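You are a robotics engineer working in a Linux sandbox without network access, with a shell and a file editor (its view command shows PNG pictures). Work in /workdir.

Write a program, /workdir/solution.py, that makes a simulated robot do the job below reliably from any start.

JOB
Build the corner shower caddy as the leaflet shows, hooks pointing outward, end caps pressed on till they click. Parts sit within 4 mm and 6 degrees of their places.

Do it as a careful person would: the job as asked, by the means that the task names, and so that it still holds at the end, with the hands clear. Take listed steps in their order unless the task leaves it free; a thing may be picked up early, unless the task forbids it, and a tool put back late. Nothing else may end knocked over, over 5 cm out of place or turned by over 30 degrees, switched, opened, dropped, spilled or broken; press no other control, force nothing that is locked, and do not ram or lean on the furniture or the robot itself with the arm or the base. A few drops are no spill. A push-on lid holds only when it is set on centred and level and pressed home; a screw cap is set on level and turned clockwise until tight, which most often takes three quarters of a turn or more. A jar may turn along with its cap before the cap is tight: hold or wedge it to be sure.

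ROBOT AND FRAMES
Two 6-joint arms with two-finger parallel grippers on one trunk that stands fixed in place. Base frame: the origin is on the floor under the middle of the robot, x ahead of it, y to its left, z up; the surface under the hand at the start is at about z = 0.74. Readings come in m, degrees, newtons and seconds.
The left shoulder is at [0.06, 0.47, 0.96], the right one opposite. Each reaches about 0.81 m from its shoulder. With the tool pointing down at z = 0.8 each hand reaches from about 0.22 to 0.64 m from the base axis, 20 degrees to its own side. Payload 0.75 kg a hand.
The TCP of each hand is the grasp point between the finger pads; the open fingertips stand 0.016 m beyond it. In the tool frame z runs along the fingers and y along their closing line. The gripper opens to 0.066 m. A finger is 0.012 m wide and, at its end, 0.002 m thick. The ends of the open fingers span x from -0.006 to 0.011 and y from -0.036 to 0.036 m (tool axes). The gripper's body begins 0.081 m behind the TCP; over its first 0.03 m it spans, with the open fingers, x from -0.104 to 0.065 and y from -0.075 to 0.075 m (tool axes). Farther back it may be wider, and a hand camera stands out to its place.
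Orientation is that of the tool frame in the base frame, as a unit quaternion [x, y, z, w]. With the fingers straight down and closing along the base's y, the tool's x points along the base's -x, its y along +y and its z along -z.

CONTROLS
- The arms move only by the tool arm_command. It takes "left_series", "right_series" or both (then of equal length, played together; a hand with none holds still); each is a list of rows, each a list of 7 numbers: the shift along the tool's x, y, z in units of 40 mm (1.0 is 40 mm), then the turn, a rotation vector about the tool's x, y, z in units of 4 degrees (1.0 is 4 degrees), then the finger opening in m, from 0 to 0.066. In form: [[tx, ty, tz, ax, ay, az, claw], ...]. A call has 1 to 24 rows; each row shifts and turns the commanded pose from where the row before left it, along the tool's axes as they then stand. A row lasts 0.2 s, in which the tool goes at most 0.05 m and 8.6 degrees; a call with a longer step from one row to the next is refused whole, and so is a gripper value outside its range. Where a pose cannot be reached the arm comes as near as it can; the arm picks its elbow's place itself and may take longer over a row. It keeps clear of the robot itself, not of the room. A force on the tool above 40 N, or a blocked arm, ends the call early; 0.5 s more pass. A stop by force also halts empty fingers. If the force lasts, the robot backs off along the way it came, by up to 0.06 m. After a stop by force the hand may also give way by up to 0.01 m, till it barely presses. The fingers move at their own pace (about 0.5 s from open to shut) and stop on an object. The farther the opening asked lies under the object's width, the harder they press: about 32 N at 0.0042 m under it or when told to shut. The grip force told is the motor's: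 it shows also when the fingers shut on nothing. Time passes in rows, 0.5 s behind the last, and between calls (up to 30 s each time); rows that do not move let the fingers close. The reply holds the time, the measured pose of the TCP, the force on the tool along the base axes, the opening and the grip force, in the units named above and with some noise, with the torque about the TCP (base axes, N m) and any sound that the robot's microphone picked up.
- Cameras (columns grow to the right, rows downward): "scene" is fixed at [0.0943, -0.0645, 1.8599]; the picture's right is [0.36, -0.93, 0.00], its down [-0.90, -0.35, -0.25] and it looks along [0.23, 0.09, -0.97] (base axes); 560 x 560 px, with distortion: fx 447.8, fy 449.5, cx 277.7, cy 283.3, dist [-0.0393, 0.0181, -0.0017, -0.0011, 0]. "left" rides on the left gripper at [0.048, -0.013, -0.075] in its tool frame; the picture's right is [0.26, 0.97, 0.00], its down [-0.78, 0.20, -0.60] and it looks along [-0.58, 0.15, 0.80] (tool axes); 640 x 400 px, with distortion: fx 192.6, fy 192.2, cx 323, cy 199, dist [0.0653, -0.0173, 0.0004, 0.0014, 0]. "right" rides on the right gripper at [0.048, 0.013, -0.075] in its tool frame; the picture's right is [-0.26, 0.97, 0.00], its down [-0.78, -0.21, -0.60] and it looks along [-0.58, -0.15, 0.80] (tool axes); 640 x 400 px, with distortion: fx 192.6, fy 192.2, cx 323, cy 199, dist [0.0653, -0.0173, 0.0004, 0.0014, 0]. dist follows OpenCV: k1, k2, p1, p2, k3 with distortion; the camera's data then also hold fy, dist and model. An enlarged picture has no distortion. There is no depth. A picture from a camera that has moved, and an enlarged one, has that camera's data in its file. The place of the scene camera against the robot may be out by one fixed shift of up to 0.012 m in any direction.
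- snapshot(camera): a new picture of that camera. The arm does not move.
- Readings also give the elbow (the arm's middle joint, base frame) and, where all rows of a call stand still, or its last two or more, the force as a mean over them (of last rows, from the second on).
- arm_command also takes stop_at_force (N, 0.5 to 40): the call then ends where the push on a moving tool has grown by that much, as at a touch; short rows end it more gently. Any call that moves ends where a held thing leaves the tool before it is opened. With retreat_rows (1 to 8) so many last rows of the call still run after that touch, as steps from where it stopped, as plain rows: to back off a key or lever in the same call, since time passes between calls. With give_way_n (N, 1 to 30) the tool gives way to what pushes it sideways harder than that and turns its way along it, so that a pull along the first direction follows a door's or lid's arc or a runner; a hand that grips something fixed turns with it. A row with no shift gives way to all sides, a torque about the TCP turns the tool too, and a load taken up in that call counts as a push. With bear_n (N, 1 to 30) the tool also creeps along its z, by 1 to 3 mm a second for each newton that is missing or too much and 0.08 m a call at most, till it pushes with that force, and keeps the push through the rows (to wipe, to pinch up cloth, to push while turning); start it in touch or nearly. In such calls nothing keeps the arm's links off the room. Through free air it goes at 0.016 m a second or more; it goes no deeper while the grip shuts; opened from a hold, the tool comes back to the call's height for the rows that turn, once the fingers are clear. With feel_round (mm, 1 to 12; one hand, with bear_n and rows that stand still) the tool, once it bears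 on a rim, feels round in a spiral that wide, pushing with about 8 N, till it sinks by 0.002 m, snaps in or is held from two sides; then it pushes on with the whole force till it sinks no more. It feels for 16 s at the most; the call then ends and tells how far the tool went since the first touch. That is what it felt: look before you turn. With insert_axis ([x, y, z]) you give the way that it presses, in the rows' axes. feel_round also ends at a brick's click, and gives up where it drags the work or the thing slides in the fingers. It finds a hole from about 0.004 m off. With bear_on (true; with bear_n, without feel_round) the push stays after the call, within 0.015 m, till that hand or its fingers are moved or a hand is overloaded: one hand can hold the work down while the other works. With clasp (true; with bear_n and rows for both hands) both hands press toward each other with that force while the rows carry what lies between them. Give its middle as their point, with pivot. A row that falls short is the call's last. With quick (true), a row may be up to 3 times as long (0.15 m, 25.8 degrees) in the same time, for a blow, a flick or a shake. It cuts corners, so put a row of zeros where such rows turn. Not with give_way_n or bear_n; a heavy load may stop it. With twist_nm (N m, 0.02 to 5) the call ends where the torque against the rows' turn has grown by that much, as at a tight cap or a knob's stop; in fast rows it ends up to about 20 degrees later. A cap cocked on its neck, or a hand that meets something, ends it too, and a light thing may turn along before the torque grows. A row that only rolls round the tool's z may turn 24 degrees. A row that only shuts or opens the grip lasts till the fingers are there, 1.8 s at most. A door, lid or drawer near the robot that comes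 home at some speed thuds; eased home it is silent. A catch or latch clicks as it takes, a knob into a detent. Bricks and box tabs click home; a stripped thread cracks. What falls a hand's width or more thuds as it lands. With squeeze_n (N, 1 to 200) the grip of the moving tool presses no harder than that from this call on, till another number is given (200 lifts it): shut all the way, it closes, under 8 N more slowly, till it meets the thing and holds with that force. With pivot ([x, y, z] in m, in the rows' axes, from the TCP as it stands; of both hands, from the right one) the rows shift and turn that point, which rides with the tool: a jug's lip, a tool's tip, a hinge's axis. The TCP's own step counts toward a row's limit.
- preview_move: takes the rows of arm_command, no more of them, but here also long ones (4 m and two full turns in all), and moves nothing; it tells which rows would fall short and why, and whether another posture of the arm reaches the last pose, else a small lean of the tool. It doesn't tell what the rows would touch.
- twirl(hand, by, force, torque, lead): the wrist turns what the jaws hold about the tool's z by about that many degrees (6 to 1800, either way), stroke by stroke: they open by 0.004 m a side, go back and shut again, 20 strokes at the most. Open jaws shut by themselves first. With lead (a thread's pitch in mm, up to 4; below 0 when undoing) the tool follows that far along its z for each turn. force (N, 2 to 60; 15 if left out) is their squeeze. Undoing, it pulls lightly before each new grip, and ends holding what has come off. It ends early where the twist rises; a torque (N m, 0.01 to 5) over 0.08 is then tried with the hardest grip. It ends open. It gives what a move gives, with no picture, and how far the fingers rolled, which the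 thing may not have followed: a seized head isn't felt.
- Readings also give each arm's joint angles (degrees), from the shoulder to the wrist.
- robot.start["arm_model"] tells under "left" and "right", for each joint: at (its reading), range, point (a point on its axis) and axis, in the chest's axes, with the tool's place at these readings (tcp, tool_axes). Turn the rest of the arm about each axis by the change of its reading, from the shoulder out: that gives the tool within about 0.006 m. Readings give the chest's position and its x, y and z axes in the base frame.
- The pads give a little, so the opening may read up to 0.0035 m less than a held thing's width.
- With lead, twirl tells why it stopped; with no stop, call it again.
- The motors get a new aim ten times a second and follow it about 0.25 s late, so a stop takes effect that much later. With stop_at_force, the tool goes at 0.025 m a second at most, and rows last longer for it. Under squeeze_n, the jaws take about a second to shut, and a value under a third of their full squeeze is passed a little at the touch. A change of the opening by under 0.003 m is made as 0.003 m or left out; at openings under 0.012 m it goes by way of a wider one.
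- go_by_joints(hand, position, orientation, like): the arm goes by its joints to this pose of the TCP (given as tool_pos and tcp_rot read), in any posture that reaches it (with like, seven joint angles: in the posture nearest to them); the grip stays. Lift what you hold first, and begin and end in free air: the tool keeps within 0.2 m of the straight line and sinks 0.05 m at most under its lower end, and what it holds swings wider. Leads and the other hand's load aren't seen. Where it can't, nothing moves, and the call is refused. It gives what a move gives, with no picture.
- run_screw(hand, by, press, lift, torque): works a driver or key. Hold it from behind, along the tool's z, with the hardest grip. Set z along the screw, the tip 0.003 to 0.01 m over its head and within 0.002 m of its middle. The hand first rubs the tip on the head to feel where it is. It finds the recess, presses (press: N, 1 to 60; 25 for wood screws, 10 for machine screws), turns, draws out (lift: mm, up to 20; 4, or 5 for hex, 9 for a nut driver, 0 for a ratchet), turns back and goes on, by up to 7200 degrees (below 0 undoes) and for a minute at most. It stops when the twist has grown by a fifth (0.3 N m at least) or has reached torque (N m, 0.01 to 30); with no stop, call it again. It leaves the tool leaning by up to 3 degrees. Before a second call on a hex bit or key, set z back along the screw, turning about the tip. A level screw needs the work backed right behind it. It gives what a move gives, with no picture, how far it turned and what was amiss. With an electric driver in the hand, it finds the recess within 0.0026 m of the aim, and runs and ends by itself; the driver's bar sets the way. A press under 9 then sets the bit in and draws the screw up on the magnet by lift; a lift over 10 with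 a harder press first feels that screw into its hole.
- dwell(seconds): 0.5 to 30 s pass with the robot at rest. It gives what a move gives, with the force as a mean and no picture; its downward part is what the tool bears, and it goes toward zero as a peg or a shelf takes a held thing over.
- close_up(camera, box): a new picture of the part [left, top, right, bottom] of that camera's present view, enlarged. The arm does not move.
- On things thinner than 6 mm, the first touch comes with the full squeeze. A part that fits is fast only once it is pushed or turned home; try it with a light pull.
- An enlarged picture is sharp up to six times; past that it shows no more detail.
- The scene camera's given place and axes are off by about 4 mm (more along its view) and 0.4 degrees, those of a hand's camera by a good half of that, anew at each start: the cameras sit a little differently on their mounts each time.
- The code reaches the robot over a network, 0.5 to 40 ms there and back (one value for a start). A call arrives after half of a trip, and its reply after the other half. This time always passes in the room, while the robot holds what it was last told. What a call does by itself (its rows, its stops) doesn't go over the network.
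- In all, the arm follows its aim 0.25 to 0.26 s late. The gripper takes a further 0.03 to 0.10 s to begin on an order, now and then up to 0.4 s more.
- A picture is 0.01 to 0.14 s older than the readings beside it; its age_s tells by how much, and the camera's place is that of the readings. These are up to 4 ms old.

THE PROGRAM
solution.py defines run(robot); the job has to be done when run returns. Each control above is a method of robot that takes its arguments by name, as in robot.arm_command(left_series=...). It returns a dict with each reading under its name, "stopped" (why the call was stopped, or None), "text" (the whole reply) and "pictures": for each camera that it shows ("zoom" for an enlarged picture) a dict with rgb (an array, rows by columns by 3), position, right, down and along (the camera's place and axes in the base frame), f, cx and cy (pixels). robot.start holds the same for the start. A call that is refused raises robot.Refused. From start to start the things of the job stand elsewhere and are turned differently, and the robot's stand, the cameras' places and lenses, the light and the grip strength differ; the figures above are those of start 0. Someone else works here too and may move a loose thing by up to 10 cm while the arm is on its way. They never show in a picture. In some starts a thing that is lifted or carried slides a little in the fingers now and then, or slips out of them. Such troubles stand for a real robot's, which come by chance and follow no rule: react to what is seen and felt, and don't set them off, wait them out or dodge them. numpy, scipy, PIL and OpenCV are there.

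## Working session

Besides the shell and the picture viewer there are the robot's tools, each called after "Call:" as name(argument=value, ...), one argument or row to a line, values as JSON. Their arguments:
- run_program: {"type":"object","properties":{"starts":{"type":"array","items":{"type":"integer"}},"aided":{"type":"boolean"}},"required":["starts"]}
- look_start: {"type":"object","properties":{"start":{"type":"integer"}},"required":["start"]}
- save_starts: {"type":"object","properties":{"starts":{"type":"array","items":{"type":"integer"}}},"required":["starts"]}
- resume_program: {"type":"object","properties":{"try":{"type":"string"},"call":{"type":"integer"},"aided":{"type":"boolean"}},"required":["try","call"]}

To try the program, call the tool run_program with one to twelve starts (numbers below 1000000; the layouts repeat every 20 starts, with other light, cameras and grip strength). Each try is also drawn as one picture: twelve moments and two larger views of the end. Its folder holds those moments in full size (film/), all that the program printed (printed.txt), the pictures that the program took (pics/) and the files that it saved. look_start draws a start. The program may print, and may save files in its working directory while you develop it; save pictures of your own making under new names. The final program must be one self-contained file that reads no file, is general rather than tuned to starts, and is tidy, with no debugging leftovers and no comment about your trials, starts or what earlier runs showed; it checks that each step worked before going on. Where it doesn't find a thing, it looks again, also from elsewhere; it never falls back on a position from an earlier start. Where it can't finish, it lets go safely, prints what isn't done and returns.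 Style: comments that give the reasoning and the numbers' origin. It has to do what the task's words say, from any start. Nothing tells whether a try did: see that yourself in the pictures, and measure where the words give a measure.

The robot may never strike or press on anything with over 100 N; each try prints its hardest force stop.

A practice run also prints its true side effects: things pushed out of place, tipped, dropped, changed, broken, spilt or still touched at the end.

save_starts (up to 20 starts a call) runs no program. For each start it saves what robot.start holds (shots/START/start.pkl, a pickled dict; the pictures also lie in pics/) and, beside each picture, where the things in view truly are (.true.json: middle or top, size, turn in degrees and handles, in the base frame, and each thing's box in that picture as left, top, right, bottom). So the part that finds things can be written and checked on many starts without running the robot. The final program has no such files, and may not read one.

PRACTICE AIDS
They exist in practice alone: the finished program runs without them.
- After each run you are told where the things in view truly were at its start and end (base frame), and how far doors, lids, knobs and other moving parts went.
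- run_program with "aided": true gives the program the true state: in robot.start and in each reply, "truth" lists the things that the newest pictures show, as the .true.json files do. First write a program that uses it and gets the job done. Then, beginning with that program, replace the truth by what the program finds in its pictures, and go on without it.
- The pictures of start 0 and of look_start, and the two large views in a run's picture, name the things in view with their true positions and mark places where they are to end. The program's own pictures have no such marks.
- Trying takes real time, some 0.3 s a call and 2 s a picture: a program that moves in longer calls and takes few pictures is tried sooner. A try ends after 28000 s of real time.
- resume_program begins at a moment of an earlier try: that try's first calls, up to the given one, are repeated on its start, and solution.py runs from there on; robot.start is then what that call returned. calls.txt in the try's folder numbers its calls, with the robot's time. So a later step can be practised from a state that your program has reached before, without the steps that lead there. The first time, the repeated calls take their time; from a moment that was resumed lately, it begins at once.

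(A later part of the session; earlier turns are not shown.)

View /tmp/m.jpg

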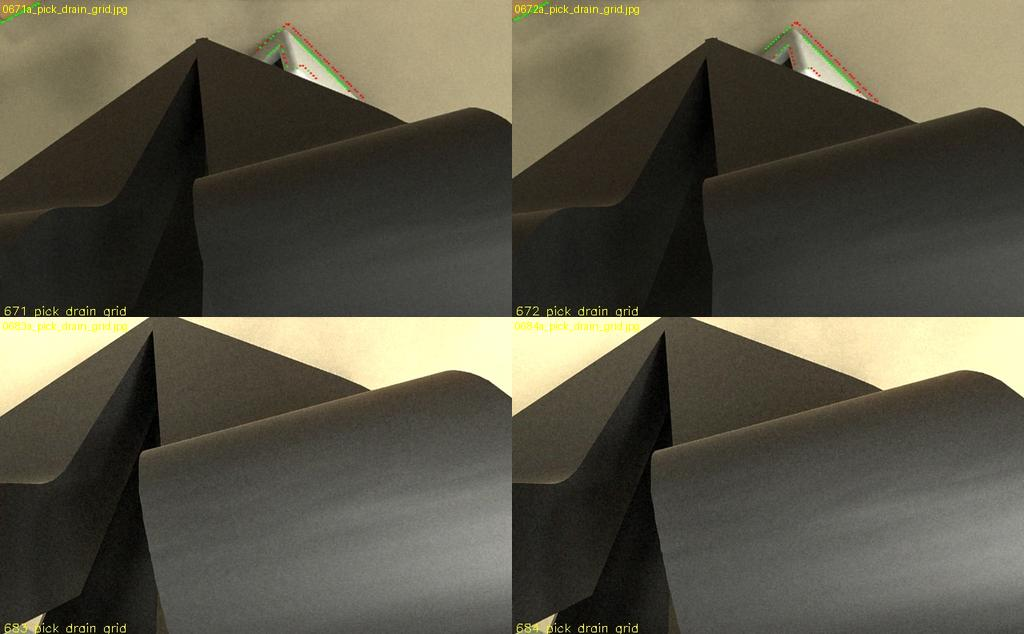

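```bash
cd /workdir && cat > /tmp/e.py <<'EOF'
import sys;sys.path.insert(0,'dev');from sub import *
sub(T,'''            T = shift(*way * (rim.query(apply(T, tips))[0].min() / MM - 6)) @ T
        yield T
''','''            T = shift(*way * (rim.query(apply(T, tips))[0].min() / MM - 6)) @ T
        if hollow or way @ T[:3, 0] > -0.2:  # else the fingers hide the thing from their camera
            yield T
''')
sub(P,'''HOOK_PIN, GRID_SEAT, GRID_HEIGHT = 14.6, 3.9, 25.0''','''HOOK_PIN, GRID_SEAT, GRID_HEIGHT, FIN_PITCH = 14.6, 3.9, 25.0, 9.45''')
sub(P,'''for x in np.linspace(-35, 31.15, 8)]''','''for x in np.arange(-35, 35, FIN_PITCH)]''')
sub(W,'''                most, best = agreement, self.estimate.save()
        self.estimate.restore(best)
''','''                most, best = agreement, self.estimate.save()
        # Most edges of the grid fit just as well one fin farther on.
        for step, guess in product((FIN_PITCH, -FIN_PITCH), best[:1]) if judged[0] == [self.grid] else ():
            self.estimate.restore(start)
            self.grid.anchor = self.grid.anchor @ shift(step)
            self.estimate.fit(sights, reaches, guess)
            agreement = self.agreement(views, *judged)
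            history.append(-agreement)  #D
            if agreement > most:
                most, best = agreement, self.estimate.save()
        self.estimate.restore(best)
''')
cut(W,'''    def match(self, views, wanted''','''    def plan_view(''','''    def match(self, views, wanted, *judged, reaches=(5, 2.5, 1.2), enough=0.78):
        """Fit the wanted things. While the judged ones agree badly, search for a better fit,
        by turns far and wide and close round the best so far."""
        sights, start, fits = self.sights(views, wanted), self.estimate.save(), []

        def best_after(guess, fins=0):
            self.estimate.restore(start)
            self.grid.anchor = self.grid.anchor @ shift(fins * FIN_PITCH)
            self.estimate.fit(sights, reaches, guess)
            fits.append((self.agreement(views, *judged), self.estimate.save()))
            return max(fits, key=lambda fit: fit[0])

        most, best = best_after(None)
        for boldness, farthest in ((1.2, np.inf), (2, 3), (2.2, np.inf), (2, 5), (2, 2)):
            if most <= enough and (most >= 0.3 or farthest == np.inf):
                self.estimate.restore(start)
                self.estimate.state = (start if farthest == np.inf else best)[0].copy()
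                most, best = best_after(self.estimate.search(sights, boldness, farthest))
        if judged[0] == [self.grid]:  # most of its edges fit just as well one fin farther on
            most, best = [best_after(best[0], fins) for fins in (1, -1)][-1]
        self.estimate.restore(best)
        # A poor fit may be a false one, so it leaves much of the doubt.
        self.estimate.cov += np.clip((0.85 - most) / 0.4, 0, 1) ** 2 * (start[1] - best[1])
        dev.note('   match', [getattr(t, 'name', 0) for t in judged[0]][:2], np.array([f[0] for f in fits]))  #D
        dev.fits = [f[0] for f in fits]  #D
        return most

''')
sub(T,'''        # A cap stops 2 mm short, on its catch.
        return self.lower(arm, T, arm.load_point, place.depth + 3, place.drop or -2) < place.drop + 3.5
''','''        tips = (apply(T, finger_cloud(0))[:, 2].min() - place.T[2, 3]) / MM
        drop = place.drop and max(place.drop, place.depth + 3 - max(tips, 1))
        # A cap stops 2 mm short, on its catch.
        return self.lower(arm, T, arm.load_point, place.depth + 3, drop or -2) < drop + 3.5
''')
sub(T,'''    The thing enters its seat by depth (mm), and is let go by drop (mm) above it."""''','''    The thing enters its seat by depth (mm). With a drop (mm) it is let go at least so far
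    above that, and with the fingertips clear of the seat's rim."""''')
sub(T,'''        arm.set_fingers(arm.width + max(spare, default=7))
''','''        opening = arm.width + max(spare, default=7)
        arm.set_fingers(opening)
        for _ in range(2):
            if arm.width < arm.opening - 2:  # the fingertips are caught inside a rim, and would lift it
                arm.set_fingers(0)
                arm.slide(lifted(arm.hand.T, 5))
                arm.set_fingers(opening)
''')
EOF
python3 /tmp/e.py && cat > dev/talias.py <<'EOF'
import sys;sys.path.insert(0,'/workdir/dev')
from why import *
m.dev.quiet=True
for j in sorted(glob.glob(f'/workdir/runs/{sys.argv[1]}/v/*a_*drain_grid.jpg')):
    d,n=j.rsplit('/',1);b,(views,t)=m.dev.unsnap(f'{d}/{n[:4]}_look.pkl',None)
    if t is not b.grid: continue
    b.match(views,b.known(),[t],[o for o in b.group(b.base) if o is not t] if len(views)>1 else [],enough=.72)
    f=m.dev.fits;print(d.split('/')[-2][-7:],n[:4],n[6:10],round(max(f[:-2]),2),np.round(f[-2:],2),'<<<<' if max(f[-2:])>max(f[:-2]) else 'close' if max(f[-2:])>max(f[:-2])-.03 else '',flush=True)
EOF
export OMP_NUM_THREADS=1; (timeout 500 python3 dev/talias.py '032*' > /tmp/a.txt 2>&1 &); timeout 500 python3 dev/talias.py '037*' > /tmp/b.txt 2>&1; sleep 3; wc -l /tmp/a.txt /tmp/b.txt; grep -h -E "<<<|close|Error" /tmp/a.txt /tmp/b.txt
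```

```text
   8 /tmp/a.txt
  82 /tmp/b.txt
  90 total
FileNotFoundError: [Errno 2] No such file or directory: '/workdir/runs/032_start31/v/0126_look.pkl'
tart103 0061 hove 0.77 [0.74 0.67] close
tart104 0061 pick 0.82 [0.94 0.73] <<<<
tart104 0070 hove 0.79 [0.87 0.74] <<<<
tart104 0655 pick 0.74 [0.82 0.61] <<<<
tart104 0667 hove 0.82 [0.89 0.77] <<<<
tart104 0675 hove 0.8 [0.86 0.76] <<<<
tart104 0685 chec 0.63 [0.61 0.63] close
tart104 0687 chec 0.75 [0.86 0.73] <<<<
tart104 0708 hove 0.8 [0.86 0.76] <<<<
tart104 0712 hove 0.81 [0.89 0.76] <<<<
tart104 0724 chec 0.61 [0.61 0.62] <<<<
tart104 0726 chec 0.78 [0.84 0.75] <<<<
tart104 0735 pick 0.71 [0.76 0.68] <<<<
tart104 0750 pick 0.71 [0.8  0.53] <<<<
tart104 0761 hove 0.75 [0.82 0.7 ] <<<<
tart104 0769 hove 0.76 [0.8  0.71] <<<<
tart104 0773 hove 0.76 [0.81 0.72] <<<<
tart104 0783 hove 0.77 [0.81 0.73] <<<<
tart104 0791 hove 0.75 [0.79 0.71] <<<<
tart104 0800 hove 0.75 [0.79 0.72] <<<<
tart104 0805 hove 0.74 [0.79 0.72] <<<<
tart104 0813 hove 0.75 [0.79 0.71] <<<<
tart104 0822 hove 0.75 [0.79 0.7 ] <<<<
tart104 0827 hove 0.76 [0.81 0.72] <<<<
tart104 0837 chec 0.59 [0.63 0.63] <<<<
tart104 0839 chec 0.65 [0.69 0.62] <<<<
tart104 0852 pick 0.51 [0.35 0.5 ] close
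tart104 0853 pick 0.68 [0.66 0.68] close
tart104 0870 pick 0.43 [0.47 0.32] <<<<
tart104 0883 pick 0.34 [0.36 0.34] <<<<
tart104 0884 pick 0.37 [0.45 0.42] <<<<
start48 0050 pick 0.25 [0.36 0.15] <<<<
start48 0051 pick 0.83 [0.87 0.7 ] <<<<
start48 0071 pick 0.8 [0.97 0.55] <<<<
start48 0077 hove 0.82 [0.91 0.71] <<<<
start49 0072 pick 0.2 [0.27 0.14] <<<<
start49 0073 pick 0.61 [0.68 0.55] <<<<
start50 0061 hove 0.89 [0.78 0.87] close
start50 0683 pick 0.0 [0. 0.] close
start50 0684 pick 0.0 [0.09 0.  ] <<<<
start50 0725 chec 0.51 [0.53 0.51] <<<<
start50 0727 chec 0.73 [0.69 0.71] close
start50 0735 pick 0.28 [0.26 0.27] close
start50 0736 pick 0.28 [0.29 0.29] <<<<
start51 0774 chec 0.53 [0.53 0.51] <<<<
start51 0776 chec 0.72 [0.73 0.72] <<<<
```

```bash
cd /workdir && cat > /tmp/e.py <<'EOF'
import sys;sys.path.insert(0,'dev');from sub import *
sub(W,'''fits.append((self.agreement(views, *judged), self.estimate.save()))
            return max''','''fits.append((self.agreement(views, *judged) - 0.02 * bool(fins), self.estimate.save()))
            return max''')
sub(W,'''just as well one fin farther on
            most, best = [best_after(best[0], fins) for fins in (1, -1)][-1]''','''just as well a fin or two farther on
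            most, best = [best_after(best[0], fins) for fins in (1, -1, 2, -2)][-1]''')
EOF
python3 /tmp/e.py; cat > dev/stats.py <<'EOF'
import sys,re,glob,numpy as np
np.set_printoptions(precision=1,suppress=True,linewidth=200)
G,C,H,L={}, {}, {}, {}
num=lambda s:[float(x) for x in re.findall(r'-?\d+\.?\d*',s)]
for d in sorted(sum((glob.glob(f'/workdir/runs/{a}_start*') for a in sys.argv[1:]),[])):
    name=None
    for l in open(d+'/log.txt'):
        if 'MISHAP' in l and 'sit right' in l: break
        g=re.search(r'look (\w+) ([a-z ]+) \[([^]]*)\]',l)
        if g: name=g[2];L.setdefault((name,g[1]),[]).append(np.mean(num(g[3])))
        g=re.search(r'at grasp \[([^]]*)\]',l)
        if g: G.setdefault(name,[]).append(num(g[1]))
        g=re.search(r'CHECK ([a-z ]+) \[([^]]*)\]',l)
        if g: C.setdefault(g[1],[]).append(num(g[2]))
for k in G:
    g=np.array(G[k]);c=np.array(C.get(k,[[0]*4]))
    print(f'{k:11s}',len(g),'grasp xy',np.percentile(np.hypot(g[:,0],g[:,1]),[50,100]),'z',np.percentile(g[:,2],[0,5,50,95,100]),'check50',np.median(c,0),'95',np.percentile(c,95,0),*[f"{w} {np.percentile(L[k,w],5):.2f}/{np.median(L[k,w]):.2f}" for w in ('pick','hover','check') if (k,w) in L])
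EOF
python3 dev/stats.py 032 035 037
```

```text
brush pot   20 grasp xy [0.7 2.1] z [-0.9 -0.7  0.3  1.2  2.1] check50 [1.1 0.7 0.2 0. ] 95 [1.4 0.8 0.3 0. ] pick 0.88/0.94 hover 0.78/0.81 check 0.88/0.89
soap        36 grasp xy [1.7 3.8] z [-2.2 -1.7 -0.4  0.6  1.6] check50 [0.9 0.8 0.4 0.2] 95 [1.3 0.9 0.5 0.6] pick 0.79/0.98 hover 0.86/0.92 check 0.92/0.96
drain grid  42 grasp xy [1.2 3.9] z [-3.2 -1.8 -0.2  1.   1.4] check50 [1.4 0.1 0.2 0.4] 95 [ 4.3 24.6  3.9  1.9] pick 0.10/0.91 hover 0.77/0.90 check 0.45/0.93
soap pan    40 grasp xy [1.1 3.7] z [-3.4 -2.5 -0.1  1.   1.3] check50 [0.8 0.4 0.3 0.2] 95 [1.4 0.6 0.4 0.6] pick 0.86/0.95 hover 0.79/0.83 check 0.84/0.88
drip pan    44 grasp xy [1.  3.5] z [-1.8 -1.3 -0.   1.1  1.8] check50 [0.9 0.4 1.  0.2] 95 [1.5 0.9 1.6 0.5] pick 0.72/0.82 hover 0.69/0.77 check 0.77/0.82
base        27 grasp xy [1.5 3.5] z [-2.7 -2.6 -1.   1.3  2.5] check50 [2.9 0.1 0.1 1.2] 95 [123.6   0.1   0.1   5.6] pick 0.65/0.72 check 0.66/0.77
long leg    68 grasp xy [1.  2.5] z [-2.  -0.6  0.4  1.7  2.2] check50 [0.4 0.2 0.1 0. ] 95 [0.7 0.4 0.2 0. ] pick 0.84/0.91 hover 0.81/0.86 check 0.89/0.92
hook shelf  24 grasp xy [1.1 3.7] z [-2.9 -2.3 -0.5  2.2  3. ] check50 [0.7 0.3 0.1 0.1] 95 [1.  0.5 0.1 0.4] pick 0.84/0.88 hover 0.90/0.91 check 0.89/0.92
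hook        55 grasp xy [0.8 2.7] z [-1.7 -0.6  0.3  1.   2. ] check50 [0.3 0.3 3.5 0.5] 95 [0.5 0.5 3.7 1. ] pick 0.81/0.91 hover 0.82/0.87 check 0.85/0.88
short leg   60 grasp xy [0.9 2.3] z [-1.2 -0.8  0.3  1.4  1.9] check50 [0.6 0.3 0.1 0. ] 95 [1.1 0.5 0.3 0. ] pick 0.83/0.93 hover 0.75/0.82 check 0.90/0.92
soap shelf  19 grasp xy [1.2 3.8] z [-2.3 -2.2 -0.4  1.1  1.1] check50 [0.4 0.8 0.1 0.1] 95 [0.7 1.  0.2 0.3] pick 0.26/0.73 hover 0.84/0.85 check 0.80/0.81
end cap     59 grasp xy [0.9 2.9] z [-1.9 -1.   0.2  1.   1.2] check50 [0.3 0.4 0.4 0. ] 95 [0.8 0.6 0.6 0. ] pick 0.90/0.94 hover 0.81/0.89 check 0.92/0.94
```

```bash
cd /workdir && sed -i "s/dev.note('RESULT shove',t.name,shove(self,t))/dev.note('RESULT shove',t.name,shove(self,t),self.nudge(t))/" dev/patch.py && python3 build.py && OMP_NUM_THREADS=1 timeout 300 python3 dev/mock.py 3 | tail -3; rm -rf runs/028* runs/029* runs/030* runs/031*; du -sh runs
```

```text
3 [] The caddy is built. calls 405 aside 4 room 19.26 t 48
6.4G	runs
```

Call:
run_program(
  starts=[50,51,104,52,53,54,55,56],
  aided=true,
)

```text
start 50: the program ran to its end; ended at 1412 s after 871 calls; force stops 0; side effects: none; picture: runs/038_start50/film.png
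truly, at the start (base frame, m): caddy base middle [0.599, -0.023, 0.753], turned -81.0 degrees; hook shelf middle [0.577, 0.266, 0.75], turned -90.0 degrees; soap shelf middle [0.568, -0.325, 0.75], turned -100.0 degrees; long leg middle [0.382, 0.4, 0.812], turned -93.0 degrees; short leg middle [0.38, 0.35, 0.797], turned -93.0 degrees; long leg middle [0.374, 0.25, 0.812], turned -93.0 degrees; short leg middle [0.377, 0.3, 0.797], turned -93.0 degrees; long leg middle [0.372, 0.2, 0.812], turned -93.0 degrees; short leg middle [0.369, 0.15, 0.797], turned -93.0 degrees; flannel hook middle [0.384, -0.416, 0.777], turned -85.0 degrees; flannel hook middle [0.389, -0.476, 0.777], turned -85.0 degrees; drip pan middle [0.403, 0.068, 0.751], turned 13.0 degrees; soap pan middle [0.389, -0.047, 0.75], turned -23.0 degrees; drain grid middle [0.386, -0.133, 0.752], turned 0.0 degrees; rose soap middle [0.339, -0.194, 0.75], turned 0.0 degrees; brush pot middle [0.351, -0.285, 0.775], turned -91.0 degrees
truly, at the end (base frame, m): caddy base middle [0.395, -0.025, 0.753], turned -91.0 degrees; hook shelf middle [0.39, -0.025, 0.86], turned -91.0 degrees; soap shelf middle [0.395, -0.025, 0.938], turned -91.0 degrees; long leg middle [0.359, -0.127, 0.812], turned -73.0 degrees; short leg middle [0.36, -0.127, 0.905], turned -46.0 degrees; long leg middle [0.363, 0.078, 0.812], turned -76.0 degrees; short leg middle [0.363, 0.078, 0.905], turned 164.0 degrees; long leg middle [0.464, -0.026, 0.812], turned 150.0 degrees; short leg middle [0.464, -0.026, 0.905], turned -25.0 degrees; flannel hook middle [0.295, 0.036, 0.859], turned -108.0 degrees; flannel hook middle [0.293, -0.082, 0.859], turned -74.0 degrees; drip pan middle [0.367, -0.026, 0.757], turned -91.0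 degrees; soap pan middle [0.353, -0.025, 0.942], turned 88.0 degrees; drain grid middle [0.354, -0.026, 0.949], turned 88.0 degrees; rose soap middle [0.354, -0.026, 0.971], turned 88.0 degrees; brush pot middle [0.417, -0.026, 0.967], turned -4.0 degrees

start 51: the program ran to its end; ended at 1404 s after 867 calls; force stops 0; side effects: none; picture: runs/038_start51/film.png
truly, at the start (base frame, m): caddy base middle [0.603, -0.041, 0.753], turned -91.0 degrees; hook shelf middle [0.587, 0.301, 0.75], turned -114.0 degrees; soap shelf middle [0.617, -0.363, 0.75], turned -92.0 degrees; long leg middle [0.366, 0.38, 0.812], turned -90.0 degrees; short leg middle [0.366, 0.33, 0.797], turned -90.0 degrees; long leg middle [0.365, 0.23, 0.812], turned -90.0 degrees; short leg middle [0.365, 0.28, 0.797], turned -90.0 degrees; long leg middle [0.365, 0.18, 0.812], turned -90.0 degrees; short leg middle [0.365, 0.13, 0.797], turned -90.0 degrees; flannel hook middle [0.414, -0.43, 0.777], turned -96.0 degrees; flannel hook middle [0.407, -0.489, 0.777], turned -96.0 degrees; drip pan middle [0.377, 0.054, 0.751], turned 2.0 degrees; soap pan middle [0.39, -0.022, 0.75], turned 0.0 degrees; drain grid middle [0.425, -0.108, 0.752], turned 13.0 degrees; rose soap middle [0.43, -0.197, 0.75], turned 7.0 degrees; brush pot middle [0.34, -0.203, 0.775], turned -100.0 degrees
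truly, at the end (base frame, m): caddy base middle [0.402, -0.046, 0.753], turned -91.0 degrees; hook shelf middle [0.398, -0.046, 0.86], turned -90.0 degrees; soap shelf middle [0.402, -0.045, 0.938], turned -91.0 degrees; long leg middle [0.367, -0.148, 0.812], turned -61.0 degrees; short leg middle [0.367, -0.148, 0.905], turned 150.0 degrees; long leg middle [0.369, 0.057, 0.812], turned -73.0 degrees; short leg middle [0.369, 0.057, 0.905], turned 149.0 degrees; long leg middle [0.471, -0.046, 0.812], turned 149.0 degrees; short leg middle [0.471, -0.046, 0.905], turned -31.0 degrees; flannel hook middle [0.302, 0.014, 0.859], turned -107.0 degrees; flannel hook middle [0.301, -0.104, 0.859], turned -73.0 degrees; drip pan middle [0.373, -0.046, 0.757], turned 89.0 degrees; soap pan middle [0.36, -0.044, 0.942], turned 89.0 degrees; drain grid middle [0.359, -0.044, 0.949], turned -92.0 degrees; rose soap middle [0.36, -0.043, 0.971], turned -92.0 degrees; brush pot middle [0.422, -0.045, 0.967], turned -178.0 degrees

start 104: the program ran to its end; ended at 1106 s after 707 calls; force stops 0; side effects: none; picture: runs/038_start104/film.png
truly, at the start (base frame, m): caddy base middle [0.61, -0.056, 0.753], turned -89.0 degrees; hook shelf middle [0.562, 0.247, 0.75], turned -86.0 degrees; soap shelf middle [0.606, -0.366, 0.75], turned -84.0 degrees; long leg middle [0.389, 0.382, 0.812], turned -86.0 degrees; short leg middle [0.392, 0.332, 0.797], turned -86.0 degrees; long leg middle [0.398, 0.232, 0.812], turned -86.0 degrees; short leg middle [0.395, 0.282, 0.797], turned -86.0 degrees; long leg middle [0.401, 0.182, 0.812], turned -86.0 degrees; short leg middle [0.404, 0.132, 0.797], turned -86.0 degrees; flannel hook middle [0.393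, -0.413, 0.777], turned -86.0 degrees; flannel hook middle [0.396, -0.473, 0.777], turned -86.0 degrees; drip pan middle [0.398, 0.052, 0.751], turned 1.0 degrees; soap pan middle [0.371, -0.031, 0.75], turned 12.0 degrees; drain grid middle [0.405, -0.116, 0.752], turned -6.0 degrees; rose soap middle [0.437, -0.19, 0.75], turned -8.0 degrees; brush pot middle [0.356, -0.287, 0.775], turned -82.0 degrees
truly, at the end (base frame, m): caddy base middle [0.409, -0.053, 0.753], turned -92.0 degrees; hook shelf middle [0.404, -0.053, 0.86], turned -92.0 degrees; soap shelf middle [0.409, -0.053, 0.938], turned -92.0 degrees; long leg middle [0.371, -0.155, 0.812], turned -62.0 degrees; short leg middle [0.372, -0.155, 0.905], turned -48.0 degrees; long leg middle [0.378, 0.05, 0.812], turned -74.0 degrees; short leg middle [0.378, 0.051, 0.905], turned 179.0 degrees; long leg middle [0.478, -0.055, 0.812], turned -151.0 degrees; short leg middle [0.478, -0.055, 0.905], turned -31.0 degrees; flannel hook middle [0.309, 0.009, 0.859], turned -109.0 degrees; flannel hook middle [0.306, -0.109, 0.859], turned -75.0 degrees; drip pan middle [0.38, -0.053, 0.757], turned -91.0 degrees; soap pan middle [0.366, -0.051, 0.942], turned 88.0 degrees; drain grid middle [0.366, -0.05, 0.949], turned 88.0 degrees; rose soap middle [0.366, -0.049, 0.971], turned -93.0 degrees; brush pot middle [0.428, -0.054, 0.967], turned -143.0 degrees

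start 52: the program ran to its end; ended at 1076 s after 690 calls; force stops 0; side effects: none; picture: runs/038_start52/film.png
truly, at the start (base frame, m): caddy base middle [0.605, -0.046, 0.753], turned -85.0 degrees; hook shelf middle [0.607, 0.318, 0.75], turned -100.0 degrees; soap shelf middle [0.621, -0.347, 0.75], turned -67.0 degrees; long leg middle [0.388, 0.408, 0.812], turned -82.0 degrees; short leg middle [0.395, 0.359, 0.797], turned -82.0 degrees; long leg middle [0.41, 0.26, 0.812], turned -82.0 degrees; short leg middle [0.402, 0.309, 0.797], turned -82.0 degrees; long leg middle [0.417, 0.21, 0.812], turned -82.0 degrees; short leg middle [0.424, 0.161, 0.797], turned -82.0 degrees; flannel hook middle [0.422, -0.43, 0.777], turned -91.0 degrees; flannel hook middle [0.421, -0.49, 0.777], turned -91.0 degrees; drip pan middle [0.408, 0.08, 0.751], turned 10.0 degrees; soap pan middle [0.441, -0.016, 0.75], turned 11.0 degrees; drain grid middle [0.444, -0.102, 0.752], turned 11.0 degrees; rose soap middle [0.351, -0.174, 0.75], turned 22.0 degrees; brush pot middle [0.401, -0.312, 0.775], turned -56.0 degrees
truly, at the end (base frame, m): caddy base middle [0.404, -0.013, 0.753], turned -92.0 degrees; hook shelf middle [0.4, -0.013, 0.86], turned -92.0 degrees; soap shelf middle [0.404, -0.012, 0.938], turned -92.0 degrees; long leg middle [0.366, -0.114, 0.812], turned -62.0 degrees; short leg middle [0.366, -0.114, 0.905], turned 148.0 degrees; long leg middle [0.374, 0.091, 0.812], turned -77.0 degrees; short leg middle [0.374, 0.091, 0.905], turned 179.0 degrees; long leg middle [0.473, -0.015, 0.812], turned -48.0 degrees; short leg middle [0.473, -0.015, 0.905], turned -32.0 degrees; flannel hook middle [0.306, 0.05, 0.859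], turned -109.0 degrees; flannel hook middle [0.301, -0.068, 0.859], turned -75.0 degrees; drip pan middle [0.375, -0.012, 0.757], turned -92.0 degrees; soap pan middle [0.362, -0.01, 0.942], turned 88.0 degrees; drain grid middle [0.361, -0.009, 0.949], turned 87.0 degrees; rose soap middle [0.362, -0.01, 0.971], turned 87.0 degrees; brush pot middle [0.425, -0.012, 0.967], turned 62.0 degrees

start 53: the program ran to its end; ended at 1062 s after 681 calls; force stops 0; side effects: none; picture: runs/038_start53/film.png
truly, at the start (base frame, m): caddy base middle [0.583, -0.02, 0.753], turned -84.0 degrees; hook shelf middle [0.629, 0.305, 0.75], turned -95.0 degrees; soap shelf middle [0.581, -0.326, 0.75], turned -81.0 degrees; long leg middle [0.39, 0.422, 0.812], turned -82.0 degrees; short leg middle [0.397, 0.373, 0.797], turned -82.0 degrees; long leg middle [0.412, 0.274, 0.812], turned -82.0 degrees; short leg middle [0.405, 0.323, 0.797], turned -82.0 degrees; long leg middle [0.419, 0.224, 0.812], turned -82.0 degrees; short leg middle [0.427, 0.175, 0.797], turned -82.0 degrees; flannel hook middle [0.398, -0.402, 0.777], turned -80.0 degrees; flannel hook middle [0.408, -0.461, 0.777], turned -80.0 degrees; drip pan middle [0.377, 0.084, 0.751], turned 21.0 degrees; soap pan middle [0.41, -0.023, 0.75], turned 1.0 degrees; drain grid middle [0.37, -0.1, 0.752], turned 3.0 degrees; rose soap middle [0.407, -0.178, 0.75], turned 13.0 degrees; brush pot middle [0.362, -0.263, 0.775], turned -70.0 degrees
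truly, at the end (base frame, m): caddy base middle [0.405, -0.002, 0.753], turned -91.0 degrees; hook shelf middle [0.4, -0.002, 0.86], turned -90.0 degrees; soap shelf middle [0.405, -0.001, 0.938], turned -91.0 degrees; long leg middle [0.37, -0.104, 0.812], turned -60.0 degrees; short leg middle [0.37, -0.104, 0.905], turned 150.0 degrees; long leg middle [0.372, 0.101, 0.812], turned -74.0 degrees; short leg middle [0.372, 0.101, 0.905], turned -179.0 degrees; long leg middle [0.474, -0.002, 0.812], turned -45.0 degrees; short leg middle [0.474, -0.002, 0.905], turned -15.0 degrees; flannel hook middle [0.305, 0.058, 0.859], turned -107.0 degrees; flannel hook middle [0.304, -0.06, 0.859], turned -73.0 degrees; drip pan middle [0.376, -0.002, 0.757], turned -90.0 degrees; soap pan middle [0.363, 0.0, 0.942], turned 89.0 degrees; drain grid middle [0.363, -0.001, 0.949], turned 89.0 degrees; rose soap middle [0.362, 0.0, 0.971], turned 89.0 degrees; brush pot middle [0.426, 0.0, 0.967], turned 30.0 degrees

start 54: the program ran to its end; ended at 1196 s after 694 calls; force stops 0; side effects: none; picture: runs/038_start54/film.png
truly, at the start (base frame, m): caddy base middle [0.565, -0.002, 0.753], turned -91.0 degrees; hook shelf middle [0.577, 0.322, 0.75], turned -101.0 degrees; soap shelf middle [0.606, -0.345, 0.75], turned -90.0 degrees; long leg middle [0.391, 0.426, 0.812], turned -89.0 degrees; short leg middle [0.392, 0.376, 0.797], turned -89.0 degrees; long leg middle [0.393, 0.276, 0.812], turned -89.0 degrees; short leg middle [0.392, 0.326, 0.797], turned -89.0 degrees; long leg middle [0.393, 0.226, 0.812], turned -89.0 degrees; short leg middle [0.394, 0.176, 0.797], turned -89.0 degrees; flannel hook middle [0.394, -0.418,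 0.777], turned -72.0 degrees; flannel hook middle [0.412, -0.476, 0.777], turned -72.0 degrees; drip pan middle [0.361, 0.104, 0.751], turned -1.0 degrees; soap pan middle [0.395, -0.01, 0.75], turned -25.0 degrees; drain grid middle [0.382, -0.104, 0.752], turned -13.0 degrees; rose soap middle [0.416, -0.194, 0.75], turned 15.0 degrees; brush pot middle [0.411, -0.282, 0.775], turned -112.0 degrees
truly, at the end (base frame, m): caddy base middle [0.394, -0.002, 0.753], turned -92.0 degrees; hook shelf middle [0.39, -0.002, 0.86], turned -92.0 degrees; soap shelf middle [0.394, -0.002, 0.938], turned -92.0 degrees; long leg middle [0.357, -0.104, 0.812], turned -52.0 degrees; short leg middle [0.357, -0.104, 0.905], turned -53.0 degrees; long leg middle [0.364, 0.101, 0.812], turned -75.0 degrees; short leg middle [0.364, 0.101, 0.905], turned 161.0 degrees; long leg middle [0.464, -0.005, 0.812], turned -48.0 degrees; short leg middle [0.463, -0.005, 0.905], turned -18.0 degrees; flannel hook middle [0.296, 0.06, 0.859], turned -109.0 degrees; flannel hook middle [0.291, -0.058, 0.859], turned -75.0 degrees; drip pan middle [0.366, -0.002, 0.757], turned -92.0 degrees; soap pan middle [0.352, -0.001, 0.942], turned 88.0 degrees; drain grid middle [0.353, -0.002, 0.949], turned -92.0 degrees; rose soap middle [0.352, -0.002, 0.971], turned 88.0 degrees; brush pot middle [0.415, -0.002, 0.967], turned 2.0 degrees

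start 55: the program ran to its end; ended at 1017 s after 645 calls; force stops 0; side effects: none; picture: runs/038_start55/film.png
truly, at the start (base frame, m): caddy base middle [0.57, -0.033, 0.753], turned -95.0 degrees; hook shelf middle [0.544, 0.254, 0.75], turned -90.0 degrees; soap shelf middle [0.58, -0.337, 0.75], turned -93.0 degrees; long leg middle [0.387, 0.416, 0.812], turned -95.0 degrees; short leg middle [0.383, 0.366, 0.797], turned -95.0 degrees; long leg middle [0.375, 0.267, 0.812], turned -95.0 degrees; short leg middle [0.379, 0.316, 0.797], turned -95.0 degrees; long leg middle [0.371, 0.217, 0.812], turned -95.0 degrees; short leg middle [0.367, 0.167, 0.797], turned -95.0 degrees; flannel hook middle [0.414, -0.367, 0.777], turned -91.0 degrees; flannel hook middle [0.413, -0.427, 0.777], turned -91.0 degrees; drip pan middle [0.365, 0.079, 0.751], turned -2.0 degrees; soap pan middle [0.38, -0.014, 0.75], turned -5.0 degrees; drain grid middle [0.378, -0.098, 0.752], turned 9.0 degrees; rose soap middle [0.406, -0.177, 0.75], turned -1.0 degrees; brush pot middle [0.353, -0.259, 0.775], turned -108.0 degrees
truly, at the end (base frame, m): caddy base middle [0.401, -0.011, 0.753], turned -91.0 degrees; hook shelf middle [0.397, -0.01, 0.86], turned -91.0 degrees; soap shelf middle [0.402, -0.011, 0.938], turned -91.0 degrees; long leg middle [0.366, -0.113, 0.812], turned -67.0 degrees; short leg middle [0.366, -0.113, 0.905], turned -62.0 degrees; long leg middle [0.369, 0.093, 0.812], turned -74.0 degrees; short leg middle [0.369, 0.093, 0.905], turned 162.0 degrees; long leg middle [0.47, -0.011, 0.812], turned -47.0 degrees; short leg middle [0.471, -0.011, 0.905], turned -16.0 degrees; flannel hook middle [0.302, 0.051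, 0.859], turned -108.0 degrees; flannel hook middle [0.3, -0.068, 0.859], turned -74.0 degrees; drip pan middle [0.372, -0.011, 0.757], turned -91.0 degrees; soap pan middle [0.36, -0.01, 0.942], turned 89.0 degrees; drain grid middle [0.362, -0.011, 0.949], turned 88.0 degrees; rose soap middle [0.36, -0.012, 0.971], turned 87.0 degrees; brush pot middle [0.422, -0.01, 0.967], turned -170.0 degrees

start 56: the program ran to its end; ended at 1098 s after 703 calls; force stops 0; side effects: none; picture: runs/038_start56/film.png
truly, at the start (base frame, m): caddy base middle [0.574, -0.011, 0.753], turned -84.0 degrees; hook shelf middle [0.56, 0.297, 0.75], turned -90.0 degrees; soap shelf middle [0.623, -0.336, 0.75], turned -87.0 degrees; long leg middle [0.42, 0.435, 0.812], turned -93.0 degrees; short leg middle [0.417, 0.385, 0.797], turned -93.0 degrees; long leg middle [0.413, 0.285, 0.812], turned -93.0 degrees; short leg middle [0.415, 0.335, 0.797], turned -93.0 degrees; long leg middle [0.41, 0.235, 0.812], turned -93.0 degrees; short leg middle [0.408, 0.185, 0.797], turned -93.0 degrees; flannel hook middle [0.412, -0.436, 0.777], turned -79.0 degrees; flannel hook middle [0.423, -0.495, 0.777], turned -79.0 degrees; drip pan middle [0.4, 0.073, 0.751], turned 0.0 degrees; soap pan middle [0.385, -0.02, 0.75], turned -7.0 degrees; drain grid middle [0.355, -0.11, 0.752], turned -15.0 degrees; rose soap middle [0.471, -0.197, 0.75], turned -18.0 degrees; brush pot middle [0.444, -0.333, 0.775], turned -107.0 degrees
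truly, at the end (base frame, m): caddy base middle [0.408, -0.003, 0.753], turned -89.0 degrees; hook shelf middle [0.403, -0.004, 0.86], turned -89.0 degrees; soap shelf middle [0.408, -0.003, 0.938], turned -89.0 degrees; long leg middle [0.377, -0.107, 0.812], turned -73.0 degrees; short leg middle [0.377, -0.106, 0.905], turned 135.0 degrees; long leg middle [0.372, 0.098, 0.812], turned -72.0 degrees; short leg middle [0.372, 0.099, 0.905], turned 165.0 degrees; long leg middle [0.477, -0.002, 0.812], turned -45.0 degrees; short leg middle [0.477, -0.001, 0.905], turned -30.0 degrees; flannel hook middle [0.306, 0.053, 0.859], turned -106.0 degrees; flannel hook middle [0.308, -0.065, 0.859], turned -72.0 degrees; drip pan middle [0.38, -0.004, 0.757], turned -88.0 degrees; soap pan middle [0.367, -0.004, 0.942], turned 91.0 degrees; drain grid middle [0.368, -0.003, 0.949], turned 90.0 degrees; rose soap middle [0.37, -0.003, 0.971], turned -91.0 degrees; brush pot middle [0.429, -0.002, 0.967], turned 3.0 degrees
```

```bash
cd /workdir && rm -rf backup/dev_038; cp -r dev backup/dev_038; sh dev/res.sh 038 "shove " | cut -c1-110; grep -h -E "NUDGED" runs/038*/log.txt | cut -c1-80; python3 dev/stats.py 038 | grep -E "grid|soap "; grep -h "CHECK drain" runs/038*/log.txt
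```

```text
== runs/038_start104
707 PRINT The caddy is built.
== runs/038_start50
294 NUDGE hook shelf [0.64 0.23] -73.45 [0.58 0.28] left 3.23 0.0
305 NUDGED hook shelf h-65.46
677 NUDGE soap pan [ 0.6  -0.51] -41.59 [ 0.51 -0.47] right 2.98 0.0
692 NUDGED soap pan h130.93
761 NUDGE drain grid [ 0.52 -0.61] 120.82 [ 0.43 -0.61] right 4.69 0.0
777 NUDGED drain grid h111.69
820 NUDGE soap [ 0.5  -0.18] 112.39 [ 0.43 -0.24] right 4.92 15.0
832 NUDGED soap h119.07
871 PRINT The caddy is built.
== runs/038_start51
53 NUDGE base [ 0.6  -0.04] -91.97 [ 0.6  -0.07] right 3.94 30.0
67 NUDGED base h-92.7
189 NUDGE drip pan [0.52 0.48] 112.39 [0.46 0.48] left 2.93 0.0
200 NUDGED drip pan h117.72
349 NUDGE hook shelf [0.62 0.21] -110.81 [0.55 0.27] left 3.14 0.0
362 NUDGED hook shelf h-108.79
573 NUDGE soap shelf [ 0.66 -0.33] -90.81 [ 0.66 -0.36] right 3.16 15.0
583 NUDGED soap shelf h-91.14
816 NUDGE soap [ 0.57 -0.22] 137.14 [ 0.48 -0.25] right 5.17 15.0
829 NUDGED soap h124.03
867 PRINT The caddy is built.
== runs/038_start52
690 PRINT The caddy is built.
== runs/038_start53
681 PRINT The caddy is built.
== runs/038_start54
57 MISHAP the drain grid is not where it was
66 FALLEN drain grid 0.59 [ 0.34 -0.17  0.74] 11 h4.11
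70 FALLEN drain grid 0.28 [ 0.27 -0.13  0.72] 125 h8.2
77 FALLEN drain grid 0.68 [ 0.34 -0.15  0.74] 41 h11.84
694 PRINT The caddy is built.
== runs/038_start55
645 PRINT The caddy is built.
== runs/038_start56
703 PRINT The caddy is built.
305  524 NUDGED hook shelf [0.58 0.27] -65.46
692 1126 NUDGED soap pan [ 0.52 -0.48] 130.93
777 1249 NUDGED drain grid [ 0.45 -0.63] 111.69
832 1337 NUDGED soap [ 0.44 -0.23] 119.07
 67  228 NUDGED base [ 0.6  -0.05] -92.7
200  394 NUDGED drip pan [0.47 0.47] 117.72
362  596 NUDGED hook shelf [0.54 0.26] -108.79
583  924 NUDGED soap shelf [ 0.66 -0.35] -91.14
829 1303 NUDGED soap [ 0.49 -0.25] 124.03
soap        15 grasp xy [1.  3.8] z [-2.4 -1.7 -0.7  0.8  1.6] check50 [1.  0.8 0.4 0.3] 95 [1.9 0.9 0.6 1. ] pick 0.94/0.98 hover 0.86/0.91 check 0.93/0.97
drain grid  16 grasp xy [1.2 2.4] z [-1.7 -1.6 -0.1  0.4  0.8] check50 [1.4 0.  0.1 0.4] 95 [1.9 0.1 0.2 1. ] pick 0.34/0.90 hover 0.84/0.90 check 0.93/0.93
soap pan    16 grasp xy [1.2 4.8] z [-2.1 -2.  -0.4  1.3  2. ] check50 [0.9 0.3 0.3 0.3] 95 [1.4 0.5 0.5 0.5] pick 0.86/0.92 hover 0.77/0.82 check 0.81/0.87
soap shelf  8 grasp xy [1.1 3.6] z [-1.6 -1.6  0.1  0.9  0.9] check50 [0.5 0.8 0.1 0.1] 95 [0.8 1.1 0.2 0.1] pick 0.70/0.72 hover 0.84/0.86 check 0.79/0.81
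676 1137   CHECK drain grid [1.05 0.05 0.06 0.14]
807 1302   CHECK drain grid [1.49 0.05 0.23 0.04]
802 1266   CHECK drain grid [1.52 0.01 0.09 0.92]
661 1147   CHECK drain grid [1.18 0.03 0.09 0.47]
649 1122   CHECK drain grid [1.37 0.1  0.11 0.27]
667 1292   CHECK drain grid [1.95 0.03 0.19 0.19]
616 1083   CHECK drain grid [1.78 0.05 0.12 0.86]
672 1148   CHECK drain grid [1.24 0.02 0.08 1.01]
```

```bash
cd /workdir && awk '$1>=56 && $1<=100' runs/038_start54/log.txt | grep -v -E " match |travel|lower" | sed -E 's/^ *([0-9]+) +[0-9]+ +/\1 /; s/  +/ /g' | cut -c1-150; ls runs/038_start54/v | awk '$0>"0056" && $0<"0090"' | grep jpg | tr '\n' ' '
```

```text
56 look pick drain grid [0.08] rest [0.96]
56 truth drain grid [52.98 61.29 0.51] yaw -2.15 tilt 0.05 0
57 look pick drain grid [0.35] rest [0.95]
57 truth drain grid [55.64 10.78 2.25] yaw 2.44 tilt 6.02 0
57 MISHAP the drain grid is not where it was
61 guesses drain grid 0.42527848 [(array([ 0.34, -0.17]), [168, 24, 132, 72])]
62 CONFIRM drain grid 0.57 [ 0.34 -0.17 0.74] 0
66 FALLEN drain grid 0.59 [ 0.34 -0.17 0.74] 11 [ 0.8 -1.85 -0.55 2.95 0.1 -3.11] 4.11
66 truth drain grid [ 3.89 1.32 -1.9 ] yaw 0.24 tilt 11.06 0
70 FALLEN drain grid 0.28 [ 0.27 -0.13 0.72] 125 [ -9.75 -11.12 -6.8 -11.75 -9.26 -3.32] 8.2
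70 truth drain grid [-71.74 48.56 -43.65] yaw 0.92 tilt 124.95 0
73 guesses drain grid 0.4242025 [(array([0.28, 0.04]), [48])]
77 FALLEN drain grid 0.68 [ 0.34 -0.15 0.74] 41 [-4.48 -0.98 -5.24 -6.59 1.24 -7.68] 11.84
77 truth drain grid [ 0.48 10.4 -6.79] yaw -5.28 tilt 40.74 0
79 guesses drain grid 0.41992155 [(array([ 0.28, -0.04]), [36, 0]), (array([ 0.34, -0.16]), [168, 24, 132, 84]), (array([ 0.29, -0.14]), [84, 144])]
80 CONFIRM drain grid 0.63 [ 0.34 -0.17 0.74] 0
80 ASIDE drain grid
80 choose drain grid 4.41 ('right', (array([-5., 0., 24.]), 10, 46))
80 choose drain grid 4.51 ('right', (array([-5., 0., 24.]), 10, 46))
80 spot [ 0.44 -0.59 0.74] 30.0 [0. 0. 1.] True
83 look pick drain grid [0.89] rest [0.86]
83 truth drain grid [9.61 0.11 0.53] yaw 0.2 tilt 0.38 0
86 at grasp [-0.14 -0.18 0.11]
87 width 44.6 46 [-0.13 -0.27 -0.22] 33.0
90 look hover drain grid [0.86] rest [0.9]
90 truth drain grid [ 3.45 0.8 -1.41] yaw 0.62 tilt 2.14 2
90 hover [13.89 8.1 2.14 0.38] grip [ 0.06 0.13 -0.68 -0.39 0.24 -0.09] width 44.6
99 ASIDE soap pan
99 choose soap pan 6.2 ('right', (array([ 0., 0., 17.]), 20, 56))
99 choose soap pan 5.19 ('right', (array([ 0., 0., 16.]), 10, 56))
99 spot [ 0.53 -0.54 0.74] 120.0 [0. 0. 1.] True
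0056a_pick_drain_grid.jpg 0057a_pick_drain_grid.jpg 0062a_find.jpg 0062a_survey.jpg 0066a_fallen.jpg 0066b_fallen.jpg 0070a_fallen.jpg 0070b_fallen.jpg 0073a_survey.jpg 0077a_fallen.jpg 0077b_fallen.jpg 0080a_find.jpg 0080a_survey.jpg 0083a_pick_drain_grid.jpg 
```

```bash
cd /workdir/runs/038_start54/v && python3 /workdir/mont.py /tmp/m.jpg 2 1.0 0062a_find.jpg 0066b_fallen.jpg 0080a_find.jpg 0083a_pick_drain_grid.jpg; cd /workdir;  awk '$1>=61 && $1<=90' runs/038_start54/log.txt | grep -E " match ..drain grid.\]" | sed -E 's/^ *([0-9]+) +[0-9]+ +/\1 /; s/  +/ /g' | cut -c1-150; sed -n '/^class Lines/,/^class Estimate/p' dev/s3_vision.py
```

```text
61 match ['drain grid'] [0.65 0.52 0.57 0.5 0.48]
61 match ['drain grid'] [0.24 0.35 0.66 0.43 0.58 0.31 0.33]
61 match ['drain grid'] [0.32 0.36 0.47 0.39 0.56 0.66 0.37 0.59 0.31 0.48]
61 match ['drain grid'] [0.39 0.22 0.23 0.27 0.23 0.4 0.29 0.3 0.23 0.29]
62 match ['drain grid'] [0.56 0.42 0.57 0.42 0.41 0.57 0.53 0.48 0.32 0.41]
62 match ['drain grid'] [0.56 0.41 0.41 0.41 0.41 0.56 0.39 0.5 0.37 0.43]
62 match ['drain grid'] [0.56 0.42 0.56 0.41 0.56 0.57 0.54 0.48 0.52 0.45]
66 match ['drain grid'] [0.58 0.59 0.58 0.57 0.57 0.58 0.51 0.58 0.5 0.54]
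70 match ['drain grid'] [0.28 0.27 0.27 0.24 0.2 0.25 0.21]
73 match ['drain grid'] [0.05 0.12 0.09 0.1 0.05 0.11 0.09]
77 match ['drain grid'] [0.55 0.55 0.55 0.68 0.67 0.67 0.54 0.6 0.41 0.54]
79 match ['drain grid'] [0.09 0.08 0.08 0.05 0.06 0.04 0.1 ]
79 match ['drain grid'] [0.11 0.11 0.15 0.11 0.12 0.04 0.15]
79 match ['drain grid'] [0.45 0.58 0.59 0.57 0.57 0.58 0.56 0.55 0.51 0.45]
79 match ['drain grid'] [0.27 0.24 0.36 0.65 0.48 0.33 0.46 0.34]
79 match ['drain grid'] [0.26 0.29 0.27 0.22 0.29 0.18 0.23]
79 match ['drain grid'] [0.28 0.27 0.32 0.29 0.32 0.27 0.24 0.22 0.21]
80 match ['drain grid'] [0.63 0.39 0.63 0.39 0.39 0.63 0.35 0.52 0.33 0.34]
80 match ['drain grid'] [0.37 0.62 0.63 0.62 0.63 0.63 0.51 0.53 0.5 0.45]
83 match ['drain grid'] [0.86 0.73 0.87 0.71 0.76]
90 match ['drain grid'] [0.84 0.84 0.68 0.78 0.57]
class Lines:
    """Points on the edges of the wanted bodies that a view should show, with the step in tone
    expected across each. The other bodies only hide them or form their background."""

    def __init__(self, view, wanted, others=(), spacing=5.0, probe=1.2):
        to_camera = inv(view.T)
        found = [(np.zeros(0, int), np.zeros((0, 3)), np.zeros((0, 3)), np.zeros((0, 2)), np.zeros((0, 2), int))]
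        for index, body in enumerate(wanted):
            T = to_camera @ body.T
            eye = inv(T)[:3, 3]
            for number, solid in enumerate(body.solids):
                front = solid.normals @ eye - solid.offsets > 1e-9
                one, two = front[solid.edge_faces.T]
                chosen = np.flatnonzero(((one != two) | (solid.crease & one))[solid.point_edge])
                points = apply(T, solid.points[chosen])
                keep = (points[:, 2] > NEAREST) & view.inside(view.pixels(points))
                if not keep.any():
                    continue
                chosen, points = chosen[keep], points[keep]
                along = view.pixels(points + solid.steps[chosen] @ T[:3, :3].T) - view.pixels(points)
                keep = np.diff(np.floor(np.cumsum(length(along)) / spacing + 0.5), prepend=0) > 0
                found.append((np.full(keep.sum(), index), solid.points[chosen[keep]], points[keep], along[keep],
                              np.c_[np.full(keep.sum(), number), chosen[keep]]))
        owner, local, points, along, source = map(np.concatenate, zip(*found))
        pixels, normal = view.pixels(points), unit(along[:, ::-1] * [1, -1])
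        reach = np.maximum(probe, 0.5 * MM * view.f / points[:, 2:]) * normal
        everything = [*wanted, *(body for body in others if body not in wanted)]
        depth, tones, certain = cast(view, everything, np.r_[pixels, pixels + reach, pixels - reach])
        n = len(pixels)
        step = tones[n:2 * n] - tones[2 * n:]
        # Where two solids merge without a step or a gap there is no line to see.
        gap = np.abs(np.minimum(depth[n:2 * n], 9) - np.minimum(depth[2 * n:], 9)) > 4 * MM
        keep = (depth[:n] > points[:, 2] - 1.2 * MM) & (gap | (length(step) > 0.03))
        self.view, self.wanted = view, list(wanted)
        self.owner, self.local, self.points, self.source = owner[keep], local[keep], points[keep], source[keep]
        self.pixels, self.normal = pixels[keep], normal[keep]
        # A shadow can turn a step in brightness round, so where the hue changes too, that is what counts.
        # Black has no hue to go by.
        bright = np.minimum(tones[n:2 * n, 0], tones[2 * n:, 0])[keep] > tone(BLACK)[0] + 0.05
        step, certain = step[keep], (certain[n:2 * n] & certain[2 * n:])[keep]
        coloured = certain & bright & (length(step[:, 1:]) > 0.22)
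        self.emphasis = np.where(coloured[:, None], [0.25, 1, 1], 1).astype(np.float32)
        self.step, self.signed = unit(step * self.emphasis), certain & (length(step) > 0.2)

    @property
    def scale(self):
        """Pixels to the millimetre."""
        return MM * self.view.f / np.median(self.points[:, 2])

    def strength(self, gradient, grain):
        """0 to 1: how much tone gradients (points by trials by 3) look like the expected edges."""
        gradient = gradient * self.emphasis[:, None]
        size = length(gradient) + 1e-9
        agree = np.einsum("ptc,pc->pt", gradient, self.step) / size
        trust = np.where(self.signed[:, None], np.clip(0.35 + 0.75 * agree, 0.06, 1), 0.6)
        return trust * size ** 2 / (size ** 2 + grain ** 2)

    def measure(self, reach):
        """Look this many pixels to both sides of each point and keep the four best edges."""
        stride = max(1.0, reach / 12)
        soft, _, _, grain = self.view.slopes(0.8 if stride < 1.5 else 1.5)
        half = int(np.ceil(reach / stride)) + 2
        offsets = np.arange(-half, half + 1) * stride
        where = self.pixels[:, None] + offsets[:, None] * self.normal[:, None]
        sideways = self.normal[:, None, ::-1] * [1.5, -1.5]
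        profile = sum(cv2.remap(soft, (where + k * sideways).astype(np.float32), None, cv2.INTER_LINEAR,
                                borderMode=cv2.BORDER_REPLICATE) for k in (-1, 0, 1)) / 3
        tones = tone(profile)
        strength = self.strength((tones[:, 2:] - tones[:, :-2]) / (2 * stride), 0.75 * grain)
        # Peaks are placed on the plain grey levels; logarithms would pull them to the dark side.
        rise = length(profile[:, 2:] - profile[:, :-2])
        before, at, after = rise[:, :-2], rise[:, 1:-1], rise[:, 2:]
        strength = strength[:, 1:-1] * ((at >= before) & (at > after))
        place = offsets[2:-2] + stride * 0.5 * (after - before) / np.maximum(2 * at - before - after, 1e-6)
        best = np.argsort(-strength, 1)[:, :4]
        self.weights = np.take_along_axis(strength, best, 1)
        self.places = np.clip(np.take_along_axis(place, best, 1), -2 * reach, 2 * reach)

    def motion(self, estimate):
        """How each point moves in the picture with each unknown: points by 2 by unknowns."""
        x, y, z = self.points.T
        camera, one = self.view.T, np.ones(len(z))
        pull = np.stack([np.c_[one, 0 * one, -x / z], np.c_[0 * one, one, -y / z]], 1) @ camera[:3, :3].T
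        pull *= self.view.f / z[:, None, None]
        J = np.zeros((len(z), 2, len(estimate.state)))
        for body in estimate.bodies:
            sign = np.array([int(seen.rides_on(body)) for seen in self.wanted]) - self.view.camera.rides_on(body)
            some = np.flatnonzero(sign[self.owner])
            if len(some):
                T = body.T
                force = (pull[some] * sign[self.owner[some], None, None]) @ T[:3, :3]
                lever = apply(inv(T) @ camera, self.points[some])[:, None]
                J[some, :, body.slot] = np.concatenate([force @ body.offset[:3, :3].T,
                                                        np.cross(lever, force)], -1) @ body.basis
        return J

    def score(self, where, blur):
        """Summed edge strength for each of many trial places of the points (points by trials by 2)."""
        _, gx, gy, grain = self.view.slopes(blur)
        gradient = sum(cv2.remap(g, where.astype(np.float32), None, cv2.INTER_NEAREST) * n[:, None, None]
                       for g, n in zip((gx, gy), self.normal.T.astype(np.float32))) * self.emphasis[:, None]
        # An edge of the wrong sense counts against a trial, so that clutter scores nothing on the whole.
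        power = np.einsum("ptc,ptc->pt", gradient, gradient) + 1e-12
        agree = np.einsum("ptc,pc->pt", gradient, self.step.astype(np.float32)) / np.sqrt(power)
        return np.sum(np.where(self.signed[:, None], agree * agree * agree, 0.25) * power / (power + 6 * grain ** 2), 0)

    def support(self):
        """For each wanted body: how many of its points lie on an edge, and how many it has."""
        if not len(self.points):
            return np.zeros((2, len(self.wanted)))
        self.measure(5)
        near = np.abs(self.places) < 1.2 + 0.25 * MM * self.view.f / self.points[:, 2:]
        worth = np.where(self.signed, 1.0, 0.4)
        found = np.any(near & (self.weights > 0.25), 1)
        return np.array([np.bincount(self.owner, w, len(self.wanted)) for w in (worth * found, worth)])


class Estimate:
```

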